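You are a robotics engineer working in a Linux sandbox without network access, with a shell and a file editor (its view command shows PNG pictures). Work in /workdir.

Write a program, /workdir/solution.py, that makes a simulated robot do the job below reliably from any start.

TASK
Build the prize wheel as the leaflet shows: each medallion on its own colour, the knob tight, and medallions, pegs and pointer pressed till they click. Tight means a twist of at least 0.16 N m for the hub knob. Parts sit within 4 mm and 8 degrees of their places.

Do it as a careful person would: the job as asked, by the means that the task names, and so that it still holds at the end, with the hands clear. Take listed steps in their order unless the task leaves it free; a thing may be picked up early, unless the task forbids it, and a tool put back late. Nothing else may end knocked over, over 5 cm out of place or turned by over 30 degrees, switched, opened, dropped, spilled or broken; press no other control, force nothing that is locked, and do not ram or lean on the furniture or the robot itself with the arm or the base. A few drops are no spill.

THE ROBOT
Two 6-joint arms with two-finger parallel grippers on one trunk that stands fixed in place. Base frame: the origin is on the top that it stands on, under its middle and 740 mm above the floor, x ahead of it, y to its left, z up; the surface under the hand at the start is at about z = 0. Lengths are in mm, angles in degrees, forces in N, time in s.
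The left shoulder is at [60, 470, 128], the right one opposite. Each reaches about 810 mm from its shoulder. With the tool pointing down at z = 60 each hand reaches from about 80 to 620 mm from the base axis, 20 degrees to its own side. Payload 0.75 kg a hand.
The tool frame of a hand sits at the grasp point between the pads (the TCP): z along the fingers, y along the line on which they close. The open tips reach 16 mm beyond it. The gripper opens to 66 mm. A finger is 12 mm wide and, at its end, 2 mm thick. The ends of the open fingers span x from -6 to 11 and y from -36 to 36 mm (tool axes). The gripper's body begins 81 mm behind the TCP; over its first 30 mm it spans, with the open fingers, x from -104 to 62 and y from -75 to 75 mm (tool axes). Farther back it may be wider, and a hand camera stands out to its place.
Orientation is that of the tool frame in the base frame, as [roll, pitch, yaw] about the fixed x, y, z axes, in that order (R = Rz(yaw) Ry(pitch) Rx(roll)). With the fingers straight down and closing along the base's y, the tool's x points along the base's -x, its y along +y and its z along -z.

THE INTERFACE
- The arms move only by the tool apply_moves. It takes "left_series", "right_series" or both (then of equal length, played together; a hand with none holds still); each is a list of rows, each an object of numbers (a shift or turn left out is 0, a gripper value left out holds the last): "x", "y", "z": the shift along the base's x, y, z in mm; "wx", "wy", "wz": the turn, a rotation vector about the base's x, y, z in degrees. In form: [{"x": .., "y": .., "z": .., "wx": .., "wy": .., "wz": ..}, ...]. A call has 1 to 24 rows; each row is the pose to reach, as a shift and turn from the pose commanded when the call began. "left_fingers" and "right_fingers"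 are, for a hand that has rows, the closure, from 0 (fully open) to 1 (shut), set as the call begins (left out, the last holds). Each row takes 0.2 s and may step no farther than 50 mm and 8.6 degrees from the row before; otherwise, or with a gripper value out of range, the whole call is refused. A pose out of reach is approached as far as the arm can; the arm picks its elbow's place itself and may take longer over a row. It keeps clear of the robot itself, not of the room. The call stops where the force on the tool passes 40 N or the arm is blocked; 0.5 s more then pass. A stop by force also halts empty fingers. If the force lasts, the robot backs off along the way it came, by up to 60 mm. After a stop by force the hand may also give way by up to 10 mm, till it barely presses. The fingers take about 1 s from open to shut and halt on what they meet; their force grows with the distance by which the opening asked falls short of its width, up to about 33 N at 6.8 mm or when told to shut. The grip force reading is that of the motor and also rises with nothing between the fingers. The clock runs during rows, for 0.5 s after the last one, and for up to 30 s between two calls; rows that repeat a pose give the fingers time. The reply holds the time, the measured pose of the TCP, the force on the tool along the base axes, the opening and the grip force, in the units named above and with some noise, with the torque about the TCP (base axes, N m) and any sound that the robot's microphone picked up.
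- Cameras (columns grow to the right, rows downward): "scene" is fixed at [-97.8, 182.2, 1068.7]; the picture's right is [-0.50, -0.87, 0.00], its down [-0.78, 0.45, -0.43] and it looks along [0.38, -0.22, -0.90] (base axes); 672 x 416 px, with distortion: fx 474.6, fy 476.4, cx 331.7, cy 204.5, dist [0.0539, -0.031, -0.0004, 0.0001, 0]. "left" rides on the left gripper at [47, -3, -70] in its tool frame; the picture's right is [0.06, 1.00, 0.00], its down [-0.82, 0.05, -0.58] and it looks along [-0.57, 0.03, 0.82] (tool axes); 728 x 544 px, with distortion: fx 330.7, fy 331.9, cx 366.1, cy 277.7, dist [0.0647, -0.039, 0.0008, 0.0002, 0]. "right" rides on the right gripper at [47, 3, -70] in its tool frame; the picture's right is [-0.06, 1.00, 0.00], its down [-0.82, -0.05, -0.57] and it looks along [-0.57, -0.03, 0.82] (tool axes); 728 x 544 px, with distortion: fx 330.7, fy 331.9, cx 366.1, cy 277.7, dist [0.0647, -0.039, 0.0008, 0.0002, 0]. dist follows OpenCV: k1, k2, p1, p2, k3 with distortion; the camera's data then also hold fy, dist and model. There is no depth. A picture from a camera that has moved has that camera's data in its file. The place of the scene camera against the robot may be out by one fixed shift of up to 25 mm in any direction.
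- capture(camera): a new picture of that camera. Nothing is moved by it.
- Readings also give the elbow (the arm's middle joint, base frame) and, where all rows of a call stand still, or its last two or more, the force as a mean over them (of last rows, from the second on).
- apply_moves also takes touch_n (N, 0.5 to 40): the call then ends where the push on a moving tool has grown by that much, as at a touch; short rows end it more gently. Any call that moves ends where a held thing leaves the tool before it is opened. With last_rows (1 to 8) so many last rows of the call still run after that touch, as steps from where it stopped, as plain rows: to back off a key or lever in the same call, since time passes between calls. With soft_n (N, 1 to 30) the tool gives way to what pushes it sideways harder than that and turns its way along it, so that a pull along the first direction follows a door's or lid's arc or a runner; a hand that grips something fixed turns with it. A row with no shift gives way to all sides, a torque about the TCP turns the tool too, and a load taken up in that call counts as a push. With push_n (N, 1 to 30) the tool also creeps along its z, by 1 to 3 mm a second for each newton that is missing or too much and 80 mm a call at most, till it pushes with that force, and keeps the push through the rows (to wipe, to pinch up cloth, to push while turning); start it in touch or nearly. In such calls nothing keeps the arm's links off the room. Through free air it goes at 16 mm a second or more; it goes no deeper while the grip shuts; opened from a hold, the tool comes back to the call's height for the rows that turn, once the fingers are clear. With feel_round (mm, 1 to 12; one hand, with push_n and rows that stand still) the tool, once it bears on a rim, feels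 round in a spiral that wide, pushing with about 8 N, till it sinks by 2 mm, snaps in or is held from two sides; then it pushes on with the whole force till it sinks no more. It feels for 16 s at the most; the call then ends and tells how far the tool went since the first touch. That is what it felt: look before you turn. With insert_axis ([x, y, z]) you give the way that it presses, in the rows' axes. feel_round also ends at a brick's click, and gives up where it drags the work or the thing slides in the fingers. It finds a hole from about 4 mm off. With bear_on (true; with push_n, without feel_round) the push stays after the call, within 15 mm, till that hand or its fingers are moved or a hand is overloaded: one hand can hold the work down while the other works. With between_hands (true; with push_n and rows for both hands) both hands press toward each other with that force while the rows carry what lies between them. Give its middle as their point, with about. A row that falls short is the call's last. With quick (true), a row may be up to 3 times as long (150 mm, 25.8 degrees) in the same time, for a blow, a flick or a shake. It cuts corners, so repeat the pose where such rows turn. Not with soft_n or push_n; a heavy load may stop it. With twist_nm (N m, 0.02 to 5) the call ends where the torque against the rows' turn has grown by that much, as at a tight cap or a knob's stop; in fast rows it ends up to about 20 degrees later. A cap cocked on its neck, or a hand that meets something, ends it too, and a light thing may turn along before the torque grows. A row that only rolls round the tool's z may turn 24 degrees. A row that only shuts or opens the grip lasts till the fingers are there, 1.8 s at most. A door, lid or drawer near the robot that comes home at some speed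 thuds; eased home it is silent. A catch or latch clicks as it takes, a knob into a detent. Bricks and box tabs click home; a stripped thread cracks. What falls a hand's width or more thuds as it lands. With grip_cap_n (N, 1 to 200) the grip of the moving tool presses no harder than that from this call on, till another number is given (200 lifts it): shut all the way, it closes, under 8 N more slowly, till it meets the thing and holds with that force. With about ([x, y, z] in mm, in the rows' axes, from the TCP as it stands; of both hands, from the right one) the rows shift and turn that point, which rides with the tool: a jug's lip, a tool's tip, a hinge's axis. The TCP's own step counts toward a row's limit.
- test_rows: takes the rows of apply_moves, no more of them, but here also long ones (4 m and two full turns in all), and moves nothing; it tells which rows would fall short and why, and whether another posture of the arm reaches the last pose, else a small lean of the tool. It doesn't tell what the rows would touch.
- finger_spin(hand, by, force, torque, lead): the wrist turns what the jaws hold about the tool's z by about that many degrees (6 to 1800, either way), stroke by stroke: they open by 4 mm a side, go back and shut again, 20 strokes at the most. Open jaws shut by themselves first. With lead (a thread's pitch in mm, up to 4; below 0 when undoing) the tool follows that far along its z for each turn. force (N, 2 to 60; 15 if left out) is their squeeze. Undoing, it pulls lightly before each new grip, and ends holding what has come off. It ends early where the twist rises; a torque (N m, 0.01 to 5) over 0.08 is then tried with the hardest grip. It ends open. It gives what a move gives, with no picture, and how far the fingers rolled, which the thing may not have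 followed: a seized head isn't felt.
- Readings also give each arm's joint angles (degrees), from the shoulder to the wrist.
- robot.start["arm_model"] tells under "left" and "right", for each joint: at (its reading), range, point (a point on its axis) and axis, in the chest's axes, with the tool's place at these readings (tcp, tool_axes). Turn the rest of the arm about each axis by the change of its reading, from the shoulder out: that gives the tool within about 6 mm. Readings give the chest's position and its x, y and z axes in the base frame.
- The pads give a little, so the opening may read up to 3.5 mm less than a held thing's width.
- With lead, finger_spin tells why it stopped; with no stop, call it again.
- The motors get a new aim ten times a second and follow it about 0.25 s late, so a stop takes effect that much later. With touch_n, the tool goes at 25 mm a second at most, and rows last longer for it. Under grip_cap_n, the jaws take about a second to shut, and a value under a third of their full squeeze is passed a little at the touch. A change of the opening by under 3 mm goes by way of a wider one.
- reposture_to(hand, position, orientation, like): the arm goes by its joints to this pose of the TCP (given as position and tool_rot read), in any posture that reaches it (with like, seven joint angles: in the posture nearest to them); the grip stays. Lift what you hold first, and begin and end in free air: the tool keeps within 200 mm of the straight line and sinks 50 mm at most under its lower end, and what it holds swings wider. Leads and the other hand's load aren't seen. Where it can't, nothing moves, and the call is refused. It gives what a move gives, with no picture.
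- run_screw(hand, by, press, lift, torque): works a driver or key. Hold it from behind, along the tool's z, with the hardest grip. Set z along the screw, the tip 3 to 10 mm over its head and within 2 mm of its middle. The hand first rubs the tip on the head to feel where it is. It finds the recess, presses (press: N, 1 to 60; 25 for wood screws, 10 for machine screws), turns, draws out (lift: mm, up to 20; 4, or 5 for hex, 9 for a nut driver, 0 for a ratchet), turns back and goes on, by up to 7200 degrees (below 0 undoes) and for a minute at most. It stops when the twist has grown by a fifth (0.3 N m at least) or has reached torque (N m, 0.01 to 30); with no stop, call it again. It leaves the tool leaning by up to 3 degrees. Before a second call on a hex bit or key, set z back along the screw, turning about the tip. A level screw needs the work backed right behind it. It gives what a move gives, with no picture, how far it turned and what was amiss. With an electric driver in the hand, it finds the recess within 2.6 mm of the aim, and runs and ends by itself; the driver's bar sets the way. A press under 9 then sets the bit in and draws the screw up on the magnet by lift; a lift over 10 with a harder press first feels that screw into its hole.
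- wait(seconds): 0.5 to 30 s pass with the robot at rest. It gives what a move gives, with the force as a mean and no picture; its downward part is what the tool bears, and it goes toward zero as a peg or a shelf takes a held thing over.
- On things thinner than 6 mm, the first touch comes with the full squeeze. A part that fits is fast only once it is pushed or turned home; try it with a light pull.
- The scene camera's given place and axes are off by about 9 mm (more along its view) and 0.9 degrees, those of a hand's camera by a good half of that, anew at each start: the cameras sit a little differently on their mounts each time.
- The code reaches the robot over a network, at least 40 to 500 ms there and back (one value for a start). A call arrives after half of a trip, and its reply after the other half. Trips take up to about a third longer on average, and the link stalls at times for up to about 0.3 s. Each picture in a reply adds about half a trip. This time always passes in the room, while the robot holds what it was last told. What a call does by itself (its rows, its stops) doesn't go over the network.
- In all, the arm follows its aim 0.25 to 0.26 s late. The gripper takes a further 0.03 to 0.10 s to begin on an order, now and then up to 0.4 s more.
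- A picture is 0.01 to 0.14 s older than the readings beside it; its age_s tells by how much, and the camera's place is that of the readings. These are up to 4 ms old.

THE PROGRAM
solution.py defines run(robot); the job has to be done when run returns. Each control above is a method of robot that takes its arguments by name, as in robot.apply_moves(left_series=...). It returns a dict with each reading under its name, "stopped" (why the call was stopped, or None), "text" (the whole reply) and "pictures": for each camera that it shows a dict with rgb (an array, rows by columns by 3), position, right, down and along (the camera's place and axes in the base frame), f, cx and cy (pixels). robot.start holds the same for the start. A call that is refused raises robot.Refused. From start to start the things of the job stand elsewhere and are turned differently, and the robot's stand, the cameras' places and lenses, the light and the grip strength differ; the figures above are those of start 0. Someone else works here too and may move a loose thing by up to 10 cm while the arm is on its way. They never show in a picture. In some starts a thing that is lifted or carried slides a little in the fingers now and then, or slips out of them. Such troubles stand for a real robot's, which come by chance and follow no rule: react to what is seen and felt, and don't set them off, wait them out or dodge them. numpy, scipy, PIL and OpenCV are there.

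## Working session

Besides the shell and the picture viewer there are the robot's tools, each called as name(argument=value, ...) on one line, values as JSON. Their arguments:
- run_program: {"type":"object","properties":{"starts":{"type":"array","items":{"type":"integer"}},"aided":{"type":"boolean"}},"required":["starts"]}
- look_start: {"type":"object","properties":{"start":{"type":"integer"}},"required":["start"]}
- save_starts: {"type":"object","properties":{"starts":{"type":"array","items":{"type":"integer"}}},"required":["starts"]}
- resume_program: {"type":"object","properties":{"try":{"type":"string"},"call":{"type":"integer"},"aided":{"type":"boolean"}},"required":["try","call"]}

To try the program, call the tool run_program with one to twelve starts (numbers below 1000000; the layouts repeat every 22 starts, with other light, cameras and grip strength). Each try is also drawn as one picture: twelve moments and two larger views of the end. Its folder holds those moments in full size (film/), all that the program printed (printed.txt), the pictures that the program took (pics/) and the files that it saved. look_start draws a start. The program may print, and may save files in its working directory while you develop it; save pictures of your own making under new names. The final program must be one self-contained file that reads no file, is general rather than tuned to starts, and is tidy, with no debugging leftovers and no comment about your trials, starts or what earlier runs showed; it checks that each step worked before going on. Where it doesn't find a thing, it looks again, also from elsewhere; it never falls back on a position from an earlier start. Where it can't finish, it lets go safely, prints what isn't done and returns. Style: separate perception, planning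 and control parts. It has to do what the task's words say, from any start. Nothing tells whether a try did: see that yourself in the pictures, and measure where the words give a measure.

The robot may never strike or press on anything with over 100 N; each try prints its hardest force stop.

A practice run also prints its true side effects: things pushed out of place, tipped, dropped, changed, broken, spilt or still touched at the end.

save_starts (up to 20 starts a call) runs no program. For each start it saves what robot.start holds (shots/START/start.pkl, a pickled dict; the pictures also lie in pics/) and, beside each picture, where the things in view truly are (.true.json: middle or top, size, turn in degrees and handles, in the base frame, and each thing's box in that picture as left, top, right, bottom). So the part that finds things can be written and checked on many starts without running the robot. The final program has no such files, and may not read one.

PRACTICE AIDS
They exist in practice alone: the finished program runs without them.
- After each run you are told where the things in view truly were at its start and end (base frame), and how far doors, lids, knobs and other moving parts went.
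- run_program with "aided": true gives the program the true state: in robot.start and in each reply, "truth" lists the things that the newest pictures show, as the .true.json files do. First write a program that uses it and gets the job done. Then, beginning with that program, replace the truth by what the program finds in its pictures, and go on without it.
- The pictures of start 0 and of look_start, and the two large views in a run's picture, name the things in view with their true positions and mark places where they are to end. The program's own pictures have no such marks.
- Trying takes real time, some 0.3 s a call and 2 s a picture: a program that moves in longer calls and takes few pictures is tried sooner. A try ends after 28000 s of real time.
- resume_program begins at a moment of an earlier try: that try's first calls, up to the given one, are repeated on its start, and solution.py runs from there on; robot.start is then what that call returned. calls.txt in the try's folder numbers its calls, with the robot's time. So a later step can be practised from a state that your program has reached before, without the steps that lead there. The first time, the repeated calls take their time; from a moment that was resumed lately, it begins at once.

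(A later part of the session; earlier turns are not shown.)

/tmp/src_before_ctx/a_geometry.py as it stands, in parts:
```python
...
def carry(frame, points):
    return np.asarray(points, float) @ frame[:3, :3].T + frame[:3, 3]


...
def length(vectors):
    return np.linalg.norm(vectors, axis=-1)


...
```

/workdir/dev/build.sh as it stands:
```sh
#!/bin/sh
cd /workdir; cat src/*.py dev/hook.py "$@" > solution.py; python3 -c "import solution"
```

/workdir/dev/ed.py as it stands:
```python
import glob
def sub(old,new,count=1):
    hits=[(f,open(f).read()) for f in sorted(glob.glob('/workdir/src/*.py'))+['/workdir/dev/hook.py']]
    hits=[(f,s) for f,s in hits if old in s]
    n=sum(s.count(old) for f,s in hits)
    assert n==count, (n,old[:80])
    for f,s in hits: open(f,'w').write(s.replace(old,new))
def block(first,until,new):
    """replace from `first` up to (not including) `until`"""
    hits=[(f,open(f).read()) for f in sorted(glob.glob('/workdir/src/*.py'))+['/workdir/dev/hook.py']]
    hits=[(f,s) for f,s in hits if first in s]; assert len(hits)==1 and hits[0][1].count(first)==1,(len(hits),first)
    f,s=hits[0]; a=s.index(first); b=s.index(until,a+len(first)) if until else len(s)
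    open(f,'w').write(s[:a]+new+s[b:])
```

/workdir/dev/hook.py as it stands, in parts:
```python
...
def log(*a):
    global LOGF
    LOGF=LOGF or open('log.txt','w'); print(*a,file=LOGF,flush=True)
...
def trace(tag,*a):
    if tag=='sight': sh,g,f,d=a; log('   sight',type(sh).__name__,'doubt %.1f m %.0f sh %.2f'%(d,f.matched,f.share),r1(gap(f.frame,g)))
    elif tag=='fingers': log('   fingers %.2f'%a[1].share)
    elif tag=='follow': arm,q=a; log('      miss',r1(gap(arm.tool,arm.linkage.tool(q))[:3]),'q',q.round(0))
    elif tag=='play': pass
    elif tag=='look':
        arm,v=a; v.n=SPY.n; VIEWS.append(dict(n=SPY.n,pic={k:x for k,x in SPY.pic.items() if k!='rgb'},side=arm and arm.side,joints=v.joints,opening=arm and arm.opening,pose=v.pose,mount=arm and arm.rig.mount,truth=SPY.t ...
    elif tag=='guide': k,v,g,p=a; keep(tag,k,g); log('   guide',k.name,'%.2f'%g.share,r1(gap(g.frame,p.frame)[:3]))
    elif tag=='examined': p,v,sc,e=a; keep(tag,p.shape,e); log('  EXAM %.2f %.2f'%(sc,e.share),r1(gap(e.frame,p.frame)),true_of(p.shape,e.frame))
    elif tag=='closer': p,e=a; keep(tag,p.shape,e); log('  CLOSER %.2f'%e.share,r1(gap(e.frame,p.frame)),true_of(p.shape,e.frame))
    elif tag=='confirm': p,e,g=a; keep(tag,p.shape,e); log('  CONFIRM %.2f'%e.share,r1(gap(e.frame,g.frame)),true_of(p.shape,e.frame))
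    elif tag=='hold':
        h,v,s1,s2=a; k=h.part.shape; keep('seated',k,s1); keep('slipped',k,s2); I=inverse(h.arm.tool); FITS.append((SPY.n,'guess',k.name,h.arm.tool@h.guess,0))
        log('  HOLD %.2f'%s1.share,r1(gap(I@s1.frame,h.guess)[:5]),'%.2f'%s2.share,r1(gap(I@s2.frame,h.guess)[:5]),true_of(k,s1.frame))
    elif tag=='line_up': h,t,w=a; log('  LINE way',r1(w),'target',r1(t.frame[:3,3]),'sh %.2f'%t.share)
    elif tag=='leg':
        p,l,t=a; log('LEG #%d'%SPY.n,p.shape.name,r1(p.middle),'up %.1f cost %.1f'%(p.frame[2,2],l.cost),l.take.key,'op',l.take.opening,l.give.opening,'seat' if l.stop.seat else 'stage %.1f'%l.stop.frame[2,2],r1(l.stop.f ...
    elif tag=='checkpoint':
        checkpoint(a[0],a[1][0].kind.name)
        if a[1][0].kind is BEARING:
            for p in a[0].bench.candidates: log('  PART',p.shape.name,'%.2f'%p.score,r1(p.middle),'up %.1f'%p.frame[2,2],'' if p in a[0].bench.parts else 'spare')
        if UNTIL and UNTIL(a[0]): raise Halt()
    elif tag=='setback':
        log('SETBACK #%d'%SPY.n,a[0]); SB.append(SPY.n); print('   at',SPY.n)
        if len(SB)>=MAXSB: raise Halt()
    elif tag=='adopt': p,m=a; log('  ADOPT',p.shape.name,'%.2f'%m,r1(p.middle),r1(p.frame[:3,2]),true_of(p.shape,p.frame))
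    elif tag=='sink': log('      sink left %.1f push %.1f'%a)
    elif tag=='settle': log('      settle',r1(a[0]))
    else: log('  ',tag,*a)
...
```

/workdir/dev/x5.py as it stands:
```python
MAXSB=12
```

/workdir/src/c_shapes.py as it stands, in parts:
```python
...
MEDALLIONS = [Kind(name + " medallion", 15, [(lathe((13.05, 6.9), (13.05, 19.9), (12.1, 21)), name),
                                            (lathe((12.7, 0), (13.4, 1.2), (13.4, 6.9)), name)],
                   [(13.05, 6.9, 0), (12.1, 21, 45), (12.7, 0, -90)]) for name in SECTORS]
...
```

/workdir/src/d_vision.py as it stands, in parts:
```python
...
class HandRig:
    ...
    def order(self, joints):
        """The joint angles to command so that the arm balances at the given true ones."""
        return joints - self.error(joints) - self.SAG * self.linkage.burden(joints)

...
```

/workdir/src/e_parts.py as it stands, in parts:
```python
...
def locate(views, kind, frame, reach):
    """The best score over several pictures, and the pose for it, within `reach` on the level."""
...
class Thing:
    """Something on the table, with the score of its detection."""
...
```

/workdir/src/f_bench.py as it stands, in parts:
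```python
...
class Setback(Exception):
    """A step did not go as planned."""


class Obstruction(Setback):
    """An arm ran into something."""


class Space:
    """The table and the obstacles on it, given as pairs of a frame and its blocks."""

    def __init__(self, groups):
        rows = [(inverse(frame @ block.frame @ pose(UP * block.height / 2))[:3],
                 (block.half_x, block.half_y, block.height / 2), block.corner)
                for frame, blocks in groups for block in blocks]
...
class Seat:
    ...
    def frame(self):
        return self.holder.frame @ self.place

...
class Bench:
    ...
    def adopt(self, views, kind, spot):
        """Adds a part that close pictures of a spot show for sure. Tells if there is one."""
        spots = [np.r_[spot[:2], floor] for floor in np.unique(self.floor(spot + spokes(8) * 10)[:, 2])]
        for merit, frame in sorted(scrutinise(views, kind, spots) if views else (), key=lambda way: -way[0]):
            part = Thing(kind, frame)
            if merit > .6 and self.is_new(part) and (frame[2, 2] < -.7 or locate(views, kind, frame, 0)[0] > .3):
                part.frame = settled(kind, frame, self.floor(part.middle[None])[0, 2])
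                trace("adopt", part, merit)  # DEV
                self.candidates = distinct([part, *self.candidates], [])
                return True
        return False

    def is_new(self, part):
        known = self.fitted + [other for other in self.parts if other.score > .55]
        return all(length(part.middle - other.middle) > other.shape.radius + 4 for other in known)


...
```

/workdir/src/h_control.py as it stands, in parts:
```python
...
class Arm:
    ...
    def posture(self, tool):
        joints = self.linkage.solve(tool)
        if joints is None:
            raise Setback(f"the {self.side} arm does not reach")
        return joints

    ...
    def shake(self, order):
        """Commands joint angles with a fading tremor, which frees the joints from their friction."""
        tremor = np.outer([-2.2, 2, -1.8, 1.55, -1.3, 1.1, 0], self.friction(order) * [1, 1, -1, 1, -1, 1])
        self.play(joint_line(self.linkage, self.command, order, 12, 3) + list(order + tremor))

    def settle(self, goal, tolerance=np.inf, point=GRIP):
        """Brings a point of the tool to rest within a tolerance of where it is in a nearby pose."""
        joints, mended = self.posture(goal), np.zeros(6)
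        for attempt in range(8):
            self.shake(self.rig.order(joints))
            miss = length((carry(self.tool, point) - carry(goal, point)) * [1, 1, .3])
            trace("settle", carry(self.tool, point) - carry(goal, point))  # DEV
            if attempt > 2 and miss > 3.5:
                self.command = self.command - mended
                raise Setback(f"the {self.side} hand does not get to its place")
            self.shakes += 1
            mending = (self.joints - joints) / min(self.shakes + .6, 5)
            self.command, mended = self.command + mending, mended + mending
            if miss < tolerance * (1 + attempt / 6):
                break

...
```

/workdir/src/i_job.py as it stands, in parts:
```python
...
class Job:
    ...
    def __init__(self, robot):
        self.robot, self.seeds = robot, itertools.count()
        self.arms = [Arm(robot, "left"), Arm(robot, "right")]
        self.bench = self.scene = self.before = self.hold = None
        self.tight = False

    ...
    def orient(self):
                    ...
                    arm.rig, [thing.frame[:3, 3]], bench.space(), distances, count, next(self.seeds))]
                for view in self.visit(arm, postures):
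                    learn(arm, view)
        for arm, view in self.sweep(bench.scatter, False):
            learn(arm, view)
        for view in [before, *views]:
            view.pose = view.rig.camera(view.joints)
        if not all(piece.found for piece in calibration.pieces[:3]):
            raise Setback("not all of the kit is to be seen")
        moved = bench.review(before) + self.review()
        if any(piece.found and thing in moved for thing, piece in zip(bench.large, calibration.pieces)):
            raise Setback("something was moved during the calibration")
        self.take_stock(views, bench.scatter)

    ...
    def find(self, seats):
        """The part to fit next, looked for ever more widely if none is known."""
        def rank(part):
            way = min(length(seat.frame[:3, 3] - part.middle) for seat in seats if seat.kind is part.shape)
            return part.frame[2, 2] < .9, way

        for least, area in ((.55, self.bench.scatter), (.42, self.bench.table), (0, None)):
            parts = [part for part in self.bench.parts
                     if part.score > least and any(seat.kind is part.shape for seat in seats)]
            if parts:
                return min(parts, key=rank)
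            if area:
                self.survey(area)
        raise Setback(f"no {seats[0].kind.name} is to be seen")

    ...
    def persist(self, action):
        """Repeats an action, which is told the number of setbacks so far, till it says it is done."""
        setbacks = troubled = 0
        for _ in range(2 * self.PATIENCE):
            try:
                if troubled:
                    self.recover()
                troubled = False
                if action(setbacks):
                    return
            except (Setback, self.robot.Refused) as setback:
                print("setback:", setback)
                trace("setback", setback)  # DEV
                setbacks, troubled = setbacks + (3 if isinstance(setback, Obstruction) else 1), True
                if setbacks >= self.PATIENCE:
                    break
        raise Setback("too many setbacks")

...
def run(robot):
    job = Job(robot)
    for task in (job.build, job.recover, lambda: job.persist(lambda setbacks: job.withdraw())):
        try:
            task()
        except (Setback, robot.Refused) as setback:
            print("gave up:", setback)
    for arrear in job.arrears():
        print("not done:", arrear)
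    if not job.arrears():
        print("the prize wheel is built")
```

```bash
cd /workdir && cp -r src /tmp/src_ctx_next && cat > /tmp/e1.py <<'EOF'
exec(open('/workdir/dev/ed.py').read())
sub('''            part = Thing(kind, frame)
            if merit > .6 and self.is_new(part) and (frame[2, 2] < -.7 or locate(views, kind, frame, 0)[0] > .3):
''','''            part, faceless = Thing(kind, frame), kind in MEDALLIONS and frame[2, 2] < -.85
            if merit < .64:
                break
            if self.is_new(part) and merit + (.43 if faceless else locate(views, kind, frame, 0)[0]) > 1.18:
''')
sub('''        joints, mended = self.posture(goal), np.zeros(6)
        for attempt in range(8):
            self.shake(self.rig.order(joints))
            miss = length((carry(self.tool, point) - carry(goal, point)) * [1, 1, .3])
            trace("settle", carry(self.tool, point) - carry(goal, point))  # DEV
            if attempt > 2 and miss > 3.5:
''','''        joints, mended, heights = self.posture(goal), np.zeros(6), []
        for attempt in range(8):
            self.shake(self.rig.order(joints))
            error = carry(self.tool, point) - carry(goal, point)
            miss, heights = length(error * [1, 1, .3]), [*heights[-2:], error[2]]
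            trace("settle", error)  # DEV
            propped = len(heights) > 2 and min(heights) > 3 and np.ptp(heights) < 1
            if propped or attempt > 2 and miss > 3.5:
''')
EOF
python3 /tmp/e1.py && sed -n 1,60p src/a_geometry.py && cat src/g_planning.py
```

```text
import itertools
from dataclasses import dataclass, replace
from functools import cached_property, lru_cache

import cv2
import numpy as np
from scipy.linalg import block_diag
from scipy.ndimage import gaussian_filter, maximum_filter
from scipy.spatial.transform import Rotation

# =============================================================================================
# Geometry. Lengths are in mm, angles in degrees, poses are 4 x 4 matrices.
# =============================================================================================

UP = np.array([0.0, 0.0, 1.0])


def rot(vector):
    return cv2.Rodrigues(np.radians(np.array(vector, float)))[0]


def rotvec(matrix):
    return Rotation.from_matrix(matrix[:3, :3]).as_rotvec(degrees=True)


def pose(position=(0, 0, 0), axes=None):
    result = np.eye(4)
    result[:3, 3] = position
    if axes is not None:
        result[:3, :3] = axes
    return result


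def nudge(vector):
    """The pose made of a shift (first three numbers) and a rotation vector (last three)."""
    return pose(vector[:3], rot(vector[3:]))


def inverse(frame):
    return pose(-frame[:3, :3].T @ frame[:3, 3], frame[:3, :3].T)


def carry(frame, points):
    return np.asarray(points, float) @ frame[:3, :3].T + frame[:3, 3]


def shifted(frame, shift):
    return pose(frame[:3, 3] + shift, frame[:3, :3])


def turned(frame, turn, about):
    """The frame after a turn (rotation vector) about a point, both in the parent's axes."""
    return pose(about, rot(turn)) @ pose(-np.asarray(about, float)) @ frame


def gap(goal, frame):
    """Shift and turn, in the parent's axes, that lead from the frame to the goal."""
    return np.r_[goal[:3, 3] - frame[:3, 3], rotvec(goal[:3, :3] @ frame[:3, :3].T)]




# =============================================================================================
# Planning, first part: paths and viewpoints.
# =============================================================================================

FINGER_BALLS = 144  # the first rows of `hand_body`


@lru_cache
def hand_body(opening):
    """Balls that stand for the fingers, the gripper with its cameras, and the wrist."""
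    balls = []
    for back in (0, 4, 9, 15, 22, 30, 40, 52, 68):
        half, inner = 5 + .366 * min(back, 60), opening / 2 + .1 * back
        outer = opening / 2 + 2 + .455 * min(back, 60)
        section = [(x * half, inner) for x in (-1, -.5, 0, .5, 1)]
        section += [(x * (5 + .2 * back), outer) for x in (-1, 0, 1)]
        balls += [(PAD + x, y * side, TIP - back, back / 20) for x, y in section for side in (1, -1)]
    balls += [(*p, 7) for p in grid((-35, -10, 15), np.linspace(-72, 72, 7), -84)]
    balls += [(*p, 7) for p in grid((38, 59), np.linspace(-72, 72, 7), -84)]
    balls += [(*p, 7) for p in grid((-108, -72), (-25, 0, 25), -84)]
    balls += [(*p, 7) for p in grid((-108, 59), (-40, 0, 40), -125)]
    return np.array(balls + [(47, 0, -72, 14), (0, 0, -150, 45), (0, 0, -200, 50)])


def line(start, goal, stride, turn=5.0):
    """Evenly spaced poses on the straight way from one pose to another."""
    way = gap(goal, start)
    count = int(np.ceil(max(length(way[:3]) / stride, length(way[3:]) / turn, 1)))
    return [pose(start[:3, 3] + way[:3] * share, rot(way[3:] * share) @ start[:3, :3])
            for share in np.arange(1, count + 1) / count]


def joint_line(linkage, start, goal, stride=42.0, turn=7.0):
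    speeds = np.array([linkage.jacobian(joints) @ (goal - start)
                       for joints in np.linspace(start, goal, 3)])
    count = max(length(speeds[:, :3]).max() / stride, length(speeds[:, 3:]).max() / turn,
                np.abs(goal - start).max() / (1.7 * turn), 1)
    return list(np.linspace(start, goal, int(np.ceil(count)) + 1)[1:])


def raised(linkage, joints, height):
    """The joints with the tool at least so high, drawn back where the arm is too short."""
    tool = linkage.tool(joints)
    rise = max(height - tool[2, 3], 0)
    upright = linkage.solve(shifted(tool, UP * rise), 4)
    if upright is not None and np.abs(upright - joints).max() < 45:
        return upright
    return joints - np.array([0, 1, .3, 0, 0, 0]) * rise / 11


def route(linkage, start, goal, space, body):
    """A path of joint angles that passes over the obstacles, no higher than it must."""
    def through(stops, *pace):
        return [joints for a, b in zip(stops, stops[1:]) if np.abs(a - b).max() > 1e-3
                for joints in joint_line(linkage, a, b, *pace)] or [goal]

    def spare(joints):
        tool = linkage.tool(joints)
        wanted = min(22, *(room - 2 + .2 * length(tool[:3, 3] - end) for end, room in ends))
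        return space.clearance(tool, body) - wanted

    ends = [(tool[:3, 3], space.clearance(tool, body)) for tool in map(linkage.tool, (start, goal))]
    options = []
    for height in (0, 80, 110, 150, 200, 260):
        stops = [start, raised(linkage, start, height), raised(linkage, goal, height), goal]
        folded = np.r_[(start[0] + goal[0]) / 2, REST[1:5], (start[5] + goal[5]) / 2]
        for stops in [stops] + [stops[:2] + [folded] + stops[2:]] * (height > 150):
            options.append((min(map(spare, through(stops, 18))), through(stops)))
            if options[-1][0] >= 0:
                return options[-1][1]
    return max(options, key=lambda option: option[0])[1]


def shortfall(value, wanted, scale):
    return (max(wanted - value, 0) / scale) ** 2


def excess(value, limit, scale):
    return shortfall(limit, value, scale)


def leeway(linkage, tool):
    """How far a commanded pose is from those that the robot refuses as too near its own foot."""
    balls = np.array([(x, y * side, z, radius) for side in (1, -1) for x, y, z, radius in (
        (3, 20, 5, 16), (0, 23, -49, 36), (0, 45, -114, 48), (50, 0, -80, 18), (-80, 0, -105, 30))])
    centres = carry(tool, balls[:, :3]) - linkage.shoulder
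    aside, up = length(centres[:, :2]), centres[:, 2]
    return np.min(np.minimum(np.hypot(aside - 50, up + 71) - 64, np.hypot(aside, up) - 50) - balls[:, 3])


def strain(rig, tool):
    """How awkward a pose is: forearm rolled, hand spun far, wrist or elbow nearly straight, the
    arm far out or close to the trunk, or the hand close to the arm's foot."""
    linkage = rig.linkage
    joints = linkage.solve(tool, 6)
    if joints is None or joints[4] < 12:
        return np.inf
    reach = length((tool[:3, 3] - linkage.shoulder)[:2])
    ahead, aside, _ = -linkage.shoulder @ rot([0, 0, joints[0]])
    cost = ((joints[3] / 120) ** 2 + (joints[5] / 350) ** 2 + shortfall(joints[4], 30, 20)
            + shortfall(joints[2], 45, 30) + excess(reach, 570, 150)
            + shortfall(np.hypot(aside, max(ahead - reach - 50, 0)), 150, 30))
    if reach < 260:
        cost += shortfall(leeway(linkage, linkage.tool(rig.order(joints))), 10, 5)
    return cost


def lifted(linkage, tool, height):
    """A pose so much higher, and drawn away from the arm's foot if that is near. It lies in the
    plane between the fingers, so that these neither hide nor brush what stays behind."""
    outward = (tool[:3, 3] - linkage.shoulder) * [1, 1, 0]
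    shift = UP * height + unit(outward) * np.clip(165 - length(outward), 0, abs(height) / 2)
    return shifted(tool, shift - tool[:3, 1] * (shift @ tool[:3, 1]))


def vantages(rig, targets, space, distances, count, seed):
    """Random postures, well clear of everything, from which the camera sees some target."""
    chance, body, found = np.random.default_rng(seed), hand_body(WIDE_OPEN), []
    sight = rig.mount[:3, :3] @ unit(np.array([0, -.38, 1]))
    for target in chance.choice(targets, 8 * count):
        yaw = heading(target - rig.linkage.shoulder)
        axes = (hand_axes(yaw, chance.uniform(-22, 28)) @ rot([chance.normal(0, 8), 0, 0])
                @ rot([0, 0, chance.normal(0, 45)]))
        reach = rig.mount[:3, 3] + sight * chance.uniform(*distances)
        tool = pose(target - axes @ reach, axes)
        wrist = carry(tool, [0, 0, -rig.linkage.hand]) - rig.linkage.shoulder
        if length(wrist[:2]) > 160 and strain(rig, tool) < .35 and space.clearance(tool, body) > 45:
            found.append(rig.linkage.solve(tool))
        if len(found) == count:
            break
    return found


def all_round(rig, spot, space, distances, seed):
    """Up to four postures that show a spot freely, from sides as different as can be."""
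    postures, chosen = vantages(rig, [spot], space, distances, 60, seed), []
    sights = [unit((rig.linkage.tool(joints) @ rig.mount)[:3, 3] - spot) for joints in postures]
    hidden = [space.distance(spot + np.outer(range(15, 120, 8), sight)).min() < 4 for sight in sights]
    for _ in postures[:4]:
        alike = [max((sight @ sights[index] for index in chosen), default=sight[2]) for sight in sights]
        chosen.append(np.argmin(np.add(alike, np.multiply(hidden, .3))))
    return [postures[index] for index in chosen]


def in_picture(camera, points):
    """Which points a hand camera at this pose has in view, past its open fingers."""
    x, y, depth = carry(inverse(camera), points).T
    x, y = np.abs(x) / np.maximum(depth, 1), y / np.maximum(depth, 1)
    return (y > -.68) & (y < .45) & np.where(y < -.3, x < .9, x < .3 + .25 * y)


def cover(rig, cells, space, seed):
    """Few postures whose pictures show each cell of the table twice, from near and apart."""
    postures = vantages(rig, cells, space, (200, 290), 250, seed)
    cameras = [rig.linkage.tool(joints) @ rig.mount for joints in postures]
    sights = np.array([camera[:3, 3] - cells for camera in cameras]).reshape(-1, len(cells), 3)
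    useful = (length(sights) < 350) & (unit(sights)[..., 2] > .55)
    useful &= np.array([in_picture(camera, cells) for camera in cameras], bool).reshape(useful.shape)
    needed, chosen = np.full(len(cells), 2), []
    while postures and np.max(useful @ needed) > len(cells) / 60:
        best = np.argmax(useful @ needed)
        chosen.append(postures[best])
        needed = np.maximum(needed - useful[best], 0)
        useful &= ~(useful[best] & (np.sum(unit(sights) * unit(sights[best]), -1) > .96))
    return chosen


def tour(start, postures):
    """The postures in an order that keeps the ways short."""
    left = list(postures)
    while left:
        start = left.pop(int(np.argmin([length(joints - start) for joints in left])))
        yield start


# =============================================================================================
# Planning, second part: grasps, and the way of a part to its seat.
# =============================================================================================

HOVER = 45  # how far above a grasp the hand first looks at the part
STANDOFF = 7  # how far above a seat's entry a part is lined up
STROKE = 300  # degrees that the hand turns the knob at a time
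FORK = 42  # the opening with which the fingers pass over a medallion


@dataclass
class Grasp:
    """A pose of a hand at a part. Grasps with the same key hold the part alike."""
    cost: float
    arm: object
    key: tuple
    tool: np.ndarray
    opening: float


def brought(tool, frame, target, kind):
    """Where a tool goes when its part goes from a frame to a target; round parts aren't spun."""
    if kind is POINTER:
        return target @ inverse(frame) @ tool
    tilted = turned(tool, swing(frame[:3, 2], target[:3, 2]), frame[:3, 3])
    return shifted(tilted, target[:3, 3] - frame[:3, 3])


def lookout(tool, seat):
    """The pose from which the camera sees a seat past the part that `tool` would set in it."""
    above = shifted(tool, UP * (seat.entry + seat.lead + STANDOFF))
    return above @ pose((seat.kind.radius + 12) * np.array([-.5, 0, -1.3]))


def lowest(tool, opening):
    return carry(tool, hand_body(round(opening))[:16, :3])[:, 2].min()


def crowding(tool, kind, space):
    """The cost of the neighbours' nearness to a hand at a part, and the opening that suits."""
    options, room = [], space.clearance(tool, hand_body(round(2 * kind.radius)), 4)
    for spare in (7, 13, 22):
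        opening = round(min(2 * kind.radius + spare, WIDE_OPEN))
        room = min(room, space.clearance(tool, hand_body(opening)[:FINGER_BALLS], 4))
        options.append((shortfall(spare, 22, 25) + shortfall(room, 6, 4), opening))
    return min(options)


class Stop:
    """A pose in which a part rests or is seated, with the best grasp of each key there."""

    ATTITUDES = [(pitch, spin, hand_axes(spin, pitch))
                 for pitch in range(-180, 180, 10) for spin in range(0, 360, 15)]

    def __init__(self, planner, frame, seat=None):
        self.frame, self.seat, self.grasps = frame, seat, {}
        self.onward = 0 if seat else np.inf
        kind = planner.kind
        for cost, arm, key, tool in sorted(self.reachable(planner), key=lambda option: option[0]):
            limit = self.grasps[key].cost if key in self.grasps else planner.limit
            if cost < limit:
                above = lookout(tool, seat) if seat else lifted(arm.linkage, tool, HOVER)
                crowded, opening = crowding(tool, kind, planner.space)
                cost += crowded + strain(arm.rig, above) / 2
                if cost < limit:
                    self.grasps[key] = Grasp(cost, arm, key, tool, opening)

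    def reachable(self, planner):
        kind, seat = planner.kind, self.seat
        floor = carry(self.frame, kind.corners)[:, 2].min()
        for pitch, spin, axes in self.ATTITUDES:
            _, roll, steepness = -self.frame[2, :3] @ axes
            if steepness < .6 or abs(roll) > .52 or seat and kind is KNOB and pitch:
                continue
            tool = self.frame @ pose(UP * kind.pinch, axes) @ pose(-GRIP)
            tool = shifted(tool, UP * max(floor + 1.5 - lowest(tool, 2 * kind.radius + 7), 0))
            cost = 3 * roll ** 2 + 1.5 * (1 - steepness)
            if seat:
                cost = ((pitch - seat.lean) / 45) ** 2 + excess(abs(pitch), 30, 6)
            if kind is POINTER:
                cost += (wrap(spin - 180) / 400) ** 2
            for arm in planner.arms:
                total = cost + strain(arm.rig, tool) / 2 + planner.whim(arm, pitch, spin)
                if total < np.inf and seat and kind is KNOB:
                    total += shortfall(-arm.linkage.solve(tool)[5], 140, 60)
                yield total, arm, (arm.side, pitch, spin * (kind is POINTER)), tool


@dataclass
class Leg:
    """One carry of a part: how it is taken, and how and where it is set down."""
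    cost: float
    take: Grasp = None
    give: Grasp = None
    stop: Stop = None


class Planner:
    """Finds a part's way to a seat. Where no one grasp suits both ends, the part is set down
    between, to be grasped anew or by the other hand. After setbacks it tries other grasps."""

    def __init__(self, bench, arms, part, seats, hold, setbacks):
        self.bench, self.arms, self.part, self.seats = bench, arms, part, seats
        self.kind, self.space = part.shape, bench.space([part])
        self.whims = np.random.default_rng(setbacks).uniform(0, .25 * min(setbacks, 6), (2, 60))
        self.limit = 6 + 4 * setbacks  # the cost of a grasp that is too awkward to try
        self.start = {hold.key: hold.grasp} if hold else Stop(self, part.frame).grasps
        self.detour = (2 if self.kind is PEG else 1.3) - (.7 * setbacks if hold else 0)

    def whim(self, arm, pitch, spin):
        return self.whims[self.arms.index(arm), [pitch // 10 + 18, spin // 15 + 36]].sum()

    @staticmethod
    def cheapest(grasps, stops):
        legs = (Leg(take.cost + stop.grasps[key].cost + stop.onward, take, stop.grasps[key], stop)
                for stop in stops for key, take in grasps.items() if key in stop.grasps)
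        return min(legs, key=lambda leg: leg.cost, default=Leg(np.inf))

    def goals(self):
        """The seats as stops, each with the turn of the wheel that it needs first."""
        wheel = self.bench.wheel
        present = wheel.frame
        goals = {Stop(self, seat.frame, seat): 0 for seat in self.seats}
        if self.bench.handles and self.seats[0].holder is wheel:
            for shoulder in self.bench.shoulders:
                facing = heading(carry(inverse(present), shoulder))
                turn, seat = min(((wrap(facing - heading(seat.place[:, 3])), seat) for seat in self.seats),
                                 key=lambda option: abs(option[0]))
                wheel.frame = present @ level((0, 0, 0), turn)
                self.space = self.bench.space([self.part])
                stop = Stop(self, seat.frame, seat)
                goals[stop], stop.onward = turn, .4
        wheel.frame = present
        self.space = self.bench.space([self.part])
        return goals

    def spots(self):
        """Free and level spots: one handy for each arm, and two for both."""
        spots = self.bench.floor(grid(range(110, 500, 15), range(-450, 260, 15)))
        spots = spots[(spots[:, 2] < 5) | (spots[:, 2] < 25) & (self.kind is not PEG)]
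        room = np.zeros(len(spots))
        for radius in range(0, 65, 5):
            free = room == radius
            ring = (spots[free, None] + spokes(16) * radius + 4 * UP).reshape(-1, 3)
            even = np.abs(self.space.distance(ring) - 4) < 1 + 99 * (radius > self.kind.radius + 12)
            room[free] += 5 * even.reshape(-1, 16).all(1)
        cramped = np.maximum(self.kind.radius + 40 - room, 0) ** 2 / 2
        reaches = length((spots[:, None] - self.bench.shoulders)[..., :2]).T
        aims = [*np.abs(reaches - 430), *(np.max(reaches.T + bias, 1) for bias in ((40, 0), (0, 40)))]
        return spots[sorted({np.argmin(aim + cramped) for aim in aims})]

    def stages(self):
        if self.kind is WHEEL:  # there is room for it only where it was taken
            return [Stop(self, self.part.frame)]
        poses = [(yaw, 0) for yaw in range(0, 360, 45 if self.kind is POINTER else 360)]
        if min((abs(pitch) for _, pitch, _ in self.start), default=0) > 30:
            poses += [(yaw, 90) for yaw in range(0, 360, 30)]
        return [Stop(self, resting(self.kind, spot, *attitude))
                for spot in self.spots() for attitude in poses]

    def next_leg(self):
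        """The first carry of the cheapest way, and the turn of the wheel that it needs first."""
        goals = self.goals()
        leg = self.cheapest(self.start, goals)
        if leg.cost > self.detour + .2:
            stages = self.stages()
            for stage in stages * 3:
                stage.onward = max(self.detour, .1) + self.cheapest(stage.grasps, [*goals, *stages]).cost
            leg = self.cheapest(self.start, stages if self.detour < 0 else [*goals, *stages])
        if leg.cost == np.inf:
            raise Setback(f"no hand can take the {self.kind.name} to its seat")
        return leg, goals.get(leg.stop, 0)

    def refuge(self):
        """The carry that sets the held part down on a free spot."""
        stages = self.stages()
        for stage in stages:
            stage.onward = 0
        leg = self.cheapest(self.start, stages)
        if leg.cost == np.inf:
            raise Setback(f"there is no room to set the {self.kind.name} down")
        return leg


def easiest(options, purpose):
    """The rest of the option that begins with the least cost."""
    cost, *rest = min(options, key=lambda option: option[0], default=[np.inf])
    if cost == np.inf:
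        raise Setback(f"no hand can {purpose}")
    return rest


def wrench(arms, seat):
    """An arm, and the pose in which it holds the fitted knob with a whole stroke before it."""
    options = []
    for arm in arms:
        yaw = heading(seat.frame[:3, 3] - arm.linkage.shoulder) + STROKE / 2
        tool = pose(carry(seat.frame, UP * (KNOB.pinch + 1)), hand_axes(yaw)) @ pose(-GRIP)
        options.append((strain(arm.rig, shifted(tool, 25 * UP)), arm, tool))
    return easiest(options, "turn the knob")


def thumb(space, arms, seat):
    """An arm, and the pose in which its shut fingers rest on the middle of a fitted part."""
    options, top = [], carry(seat.frame, UP * seat.kind.height)
    for arm, lean in itertools.product(arms, range(0, 50, 10)):
        axes = hand_axes(heading(top - arm.linkage.shoulder), lean)
        tool = pose(top, axes) @ pose([-PAD - min(lean, 4), 0, -TIP])
        room = space.clearance(shifted(tool, 6 * UP), hand_body(0))
        cost = strain(arm.rig, shifted(tool, UP * HOVER)) + (lean / 45) ** 2 + shortfall(room, 5, 2)
        options.append((cost, arm, tool))
    return easiest(options, f"press on the {seat.kind.name}")


def fork(bench, arms, turn):
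    """An arm, a medallion's seat, the pose in the wheel's frame in which the open fingers
    straddle that medallion, and the share of a turn through which they can lead it."""
    options = []
    for arm, seat, spin, lean, share in itertools.product(arms, bench.handles, (0, 180), (0, 20),
                                                          (1, .6, .3)):
        axes = hand_axes(heading(seat.place[:, 3]) + spin, lean)
        place = seat.place @ pose(18 * UP, axes) @ pose(-GRIP)
        tools = [bench.wheel.frame @ level(UP * rise, angle) @ place for rise in (0, HOVER)
                 for angle in np.sign(turn) * np.linspace(-4, share * abs(turn) + 8, 9)]
        cost = max(strain(arm.rig, tool) for tool in tools)
        if cost < 3 and np.ptp([arm.linkage.solve(tool)[5] for tool in tools]) < 250:
            options.append((cost + .3 * (spin == 0) + 1 / share, arm, seat, place, share))
    return easiest(options, "turn the wheel")
```

```bash
cd /workdir && cat > /tmp/e2.py <<'EOF'
exec(open('/workdir/dev/ed.py').read())
sub('''    """A step did not go as planned."""


class Obstruction(Setback):
    """An arm ran into something."""
''','''    """A step did not go as planned."""
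    weight = 1


class Obstruction(Setback):
    """An arm ran into something."""
    weight = 3


class Absence(Setback):
    """A search from many sides has not found what is needed."""
    weight = 4
''')
sub('''raise Setback(f"no {seats[0].kind.name} is to be seen")''','''raise Absence(f"no {seats[0].kind.name} is to be seen")''')
sub('''raise Setback("not all of the kit is to be seen")''','''raise Absence("not all of the kit is to be seen")''')
sub('''            except (Setback, self.robot.Refused) as setback:
                print("setback:", setback)''','''            except self.faults as setback:
                print("setback:", setback)''')
sub('''setbacks, troubled = setbacks + (3 if isinstance(setback, Obstruction) else 1), True''','''setbacks, troubled = setbacks + getattr(setback, "weight", 1), True''')
sub('''        self.robot, self.seeds = robot, itertools.count()
''','''        self.robot, self.seeds = robot, itertools.count()
        self.faults = (Setback, robot.Refused, ValueError, cv2.error)  # the last two: a fit broke down
''')
sub('''        except (Setback, robot.Refused) as setback:
            print("gave up:", setback)''','''        except job.faults as setback:
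            print("gave up:", setback)''')
sub('''log('SETBACK #%d'%SPY.n,a[0]); SB''','''log('SETBACK #%d'%SPY.n,a[0],'' if isinstance(a[0],(Setback,SPY.Refused)) else traceback.format_exc()); SB''')
EOF
python3 /tmp/e2.py; python3 -c "
import numpy as np; print(np.linalg.LinAlgError.__mro__)"
cat > /tmp/s1.py <<'EOF'
import glob,re,numpy as np
n=0;tot=0
for f in sorted(glob.glob('/workdir/runs/04[4-9]*/log.txt')+glob.glob('/workdir/runs/05*/log.txt')):
    h=[];last=''
    for l in open(f):
        if l.startswith('      settle'):
            z=float(l.split('[')[1].rstrip(']\n').split()[2]); h.append(z); tot+=1
            if len(h)>2 and min(h[-3:])>3 and np.ptp(h[-3:])<1: print(f.split('/')[-2],last[:8],h); n+=1
        elif l.startswith('#') and 'capture' not in l: last=l
        else: h=[]
print(n,tot)
EOF
python3 /tmp/s1.py; ls runs | tail -30 | tr '\n' ' '; df -h /workdir | tail -1
```

```text
(<class 'numpy.linalg.LinAlgError'>, <class 'ValueError'>, <class 'Exception'>, <class 'BaseException'>, <class 'object'>)
047_start37 #362 r 8 [7.1, 6.3, 5.7, 5.6]
052_start5 #850 r 8 [9.0, 8.5, 8.4]
052_start5 #851 r 8 [9.0, 8.5, 8.4, 8.3]
052_start5 #863 r 8 [8.4, 8.3, 8.2]
052_start5 #864 r 8 [8.4, 8.3, 8.2, 8.3]
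052_start5 #877 r 8 [8.3, 8.2, 8.1]
052_start5 #878 r 8 [8.3, 8.2, 8.1, 8.3]
052_start544 #170 r 8 [6.7, 6.5, 6.0]
052_start544 #201 r 8 [5.3, 4.8, 4.8]
052_start544 #202 r 8 [5.3, 4.8, 4.8, 4.9]
052_start544 #203 r 8 [5.3, 4.8, 4.8, 4.9, 4.6]
052_start544 #204 r 8 [5.3, 4.8, 4.8, 4.9, 4.6, 4.4]
052_start544 #205 r 8 [5.3, 4.8, 4.8, 4.9, 4.6, 4.4, 4.4]
052_start544 #206 r 8 [5.3, 4.8, 4.8, 4.9, 4.6, 4.4, 4.4, 4.3]
052_start544 #236 r 8 [3.6, 3.2, 3.2]
052_start544 #237 r 8 [3.6, 3.2, 3.2, 3.1]
16 3490
041_start43 042_start24 042_start25 042_start26 042_start29 042_start37 042_start45 042_start49 042_start62 043_start103 043_start108 044_start24 044_start25 044_start26 045_start49 046_start49 047_start2 047_start37 047_start51 047_start52 047_start57 047_start6 052_start13 052_start19 052_start3 052_start5 052_start526 052_start544 052_start559 052_start6 /dev/vda        252G  8.1G   74G  10% /
```

```bash
cd /workdir && rm -f HALT; dev/build.sh dev/x5.py
```

```text
(no output)
```

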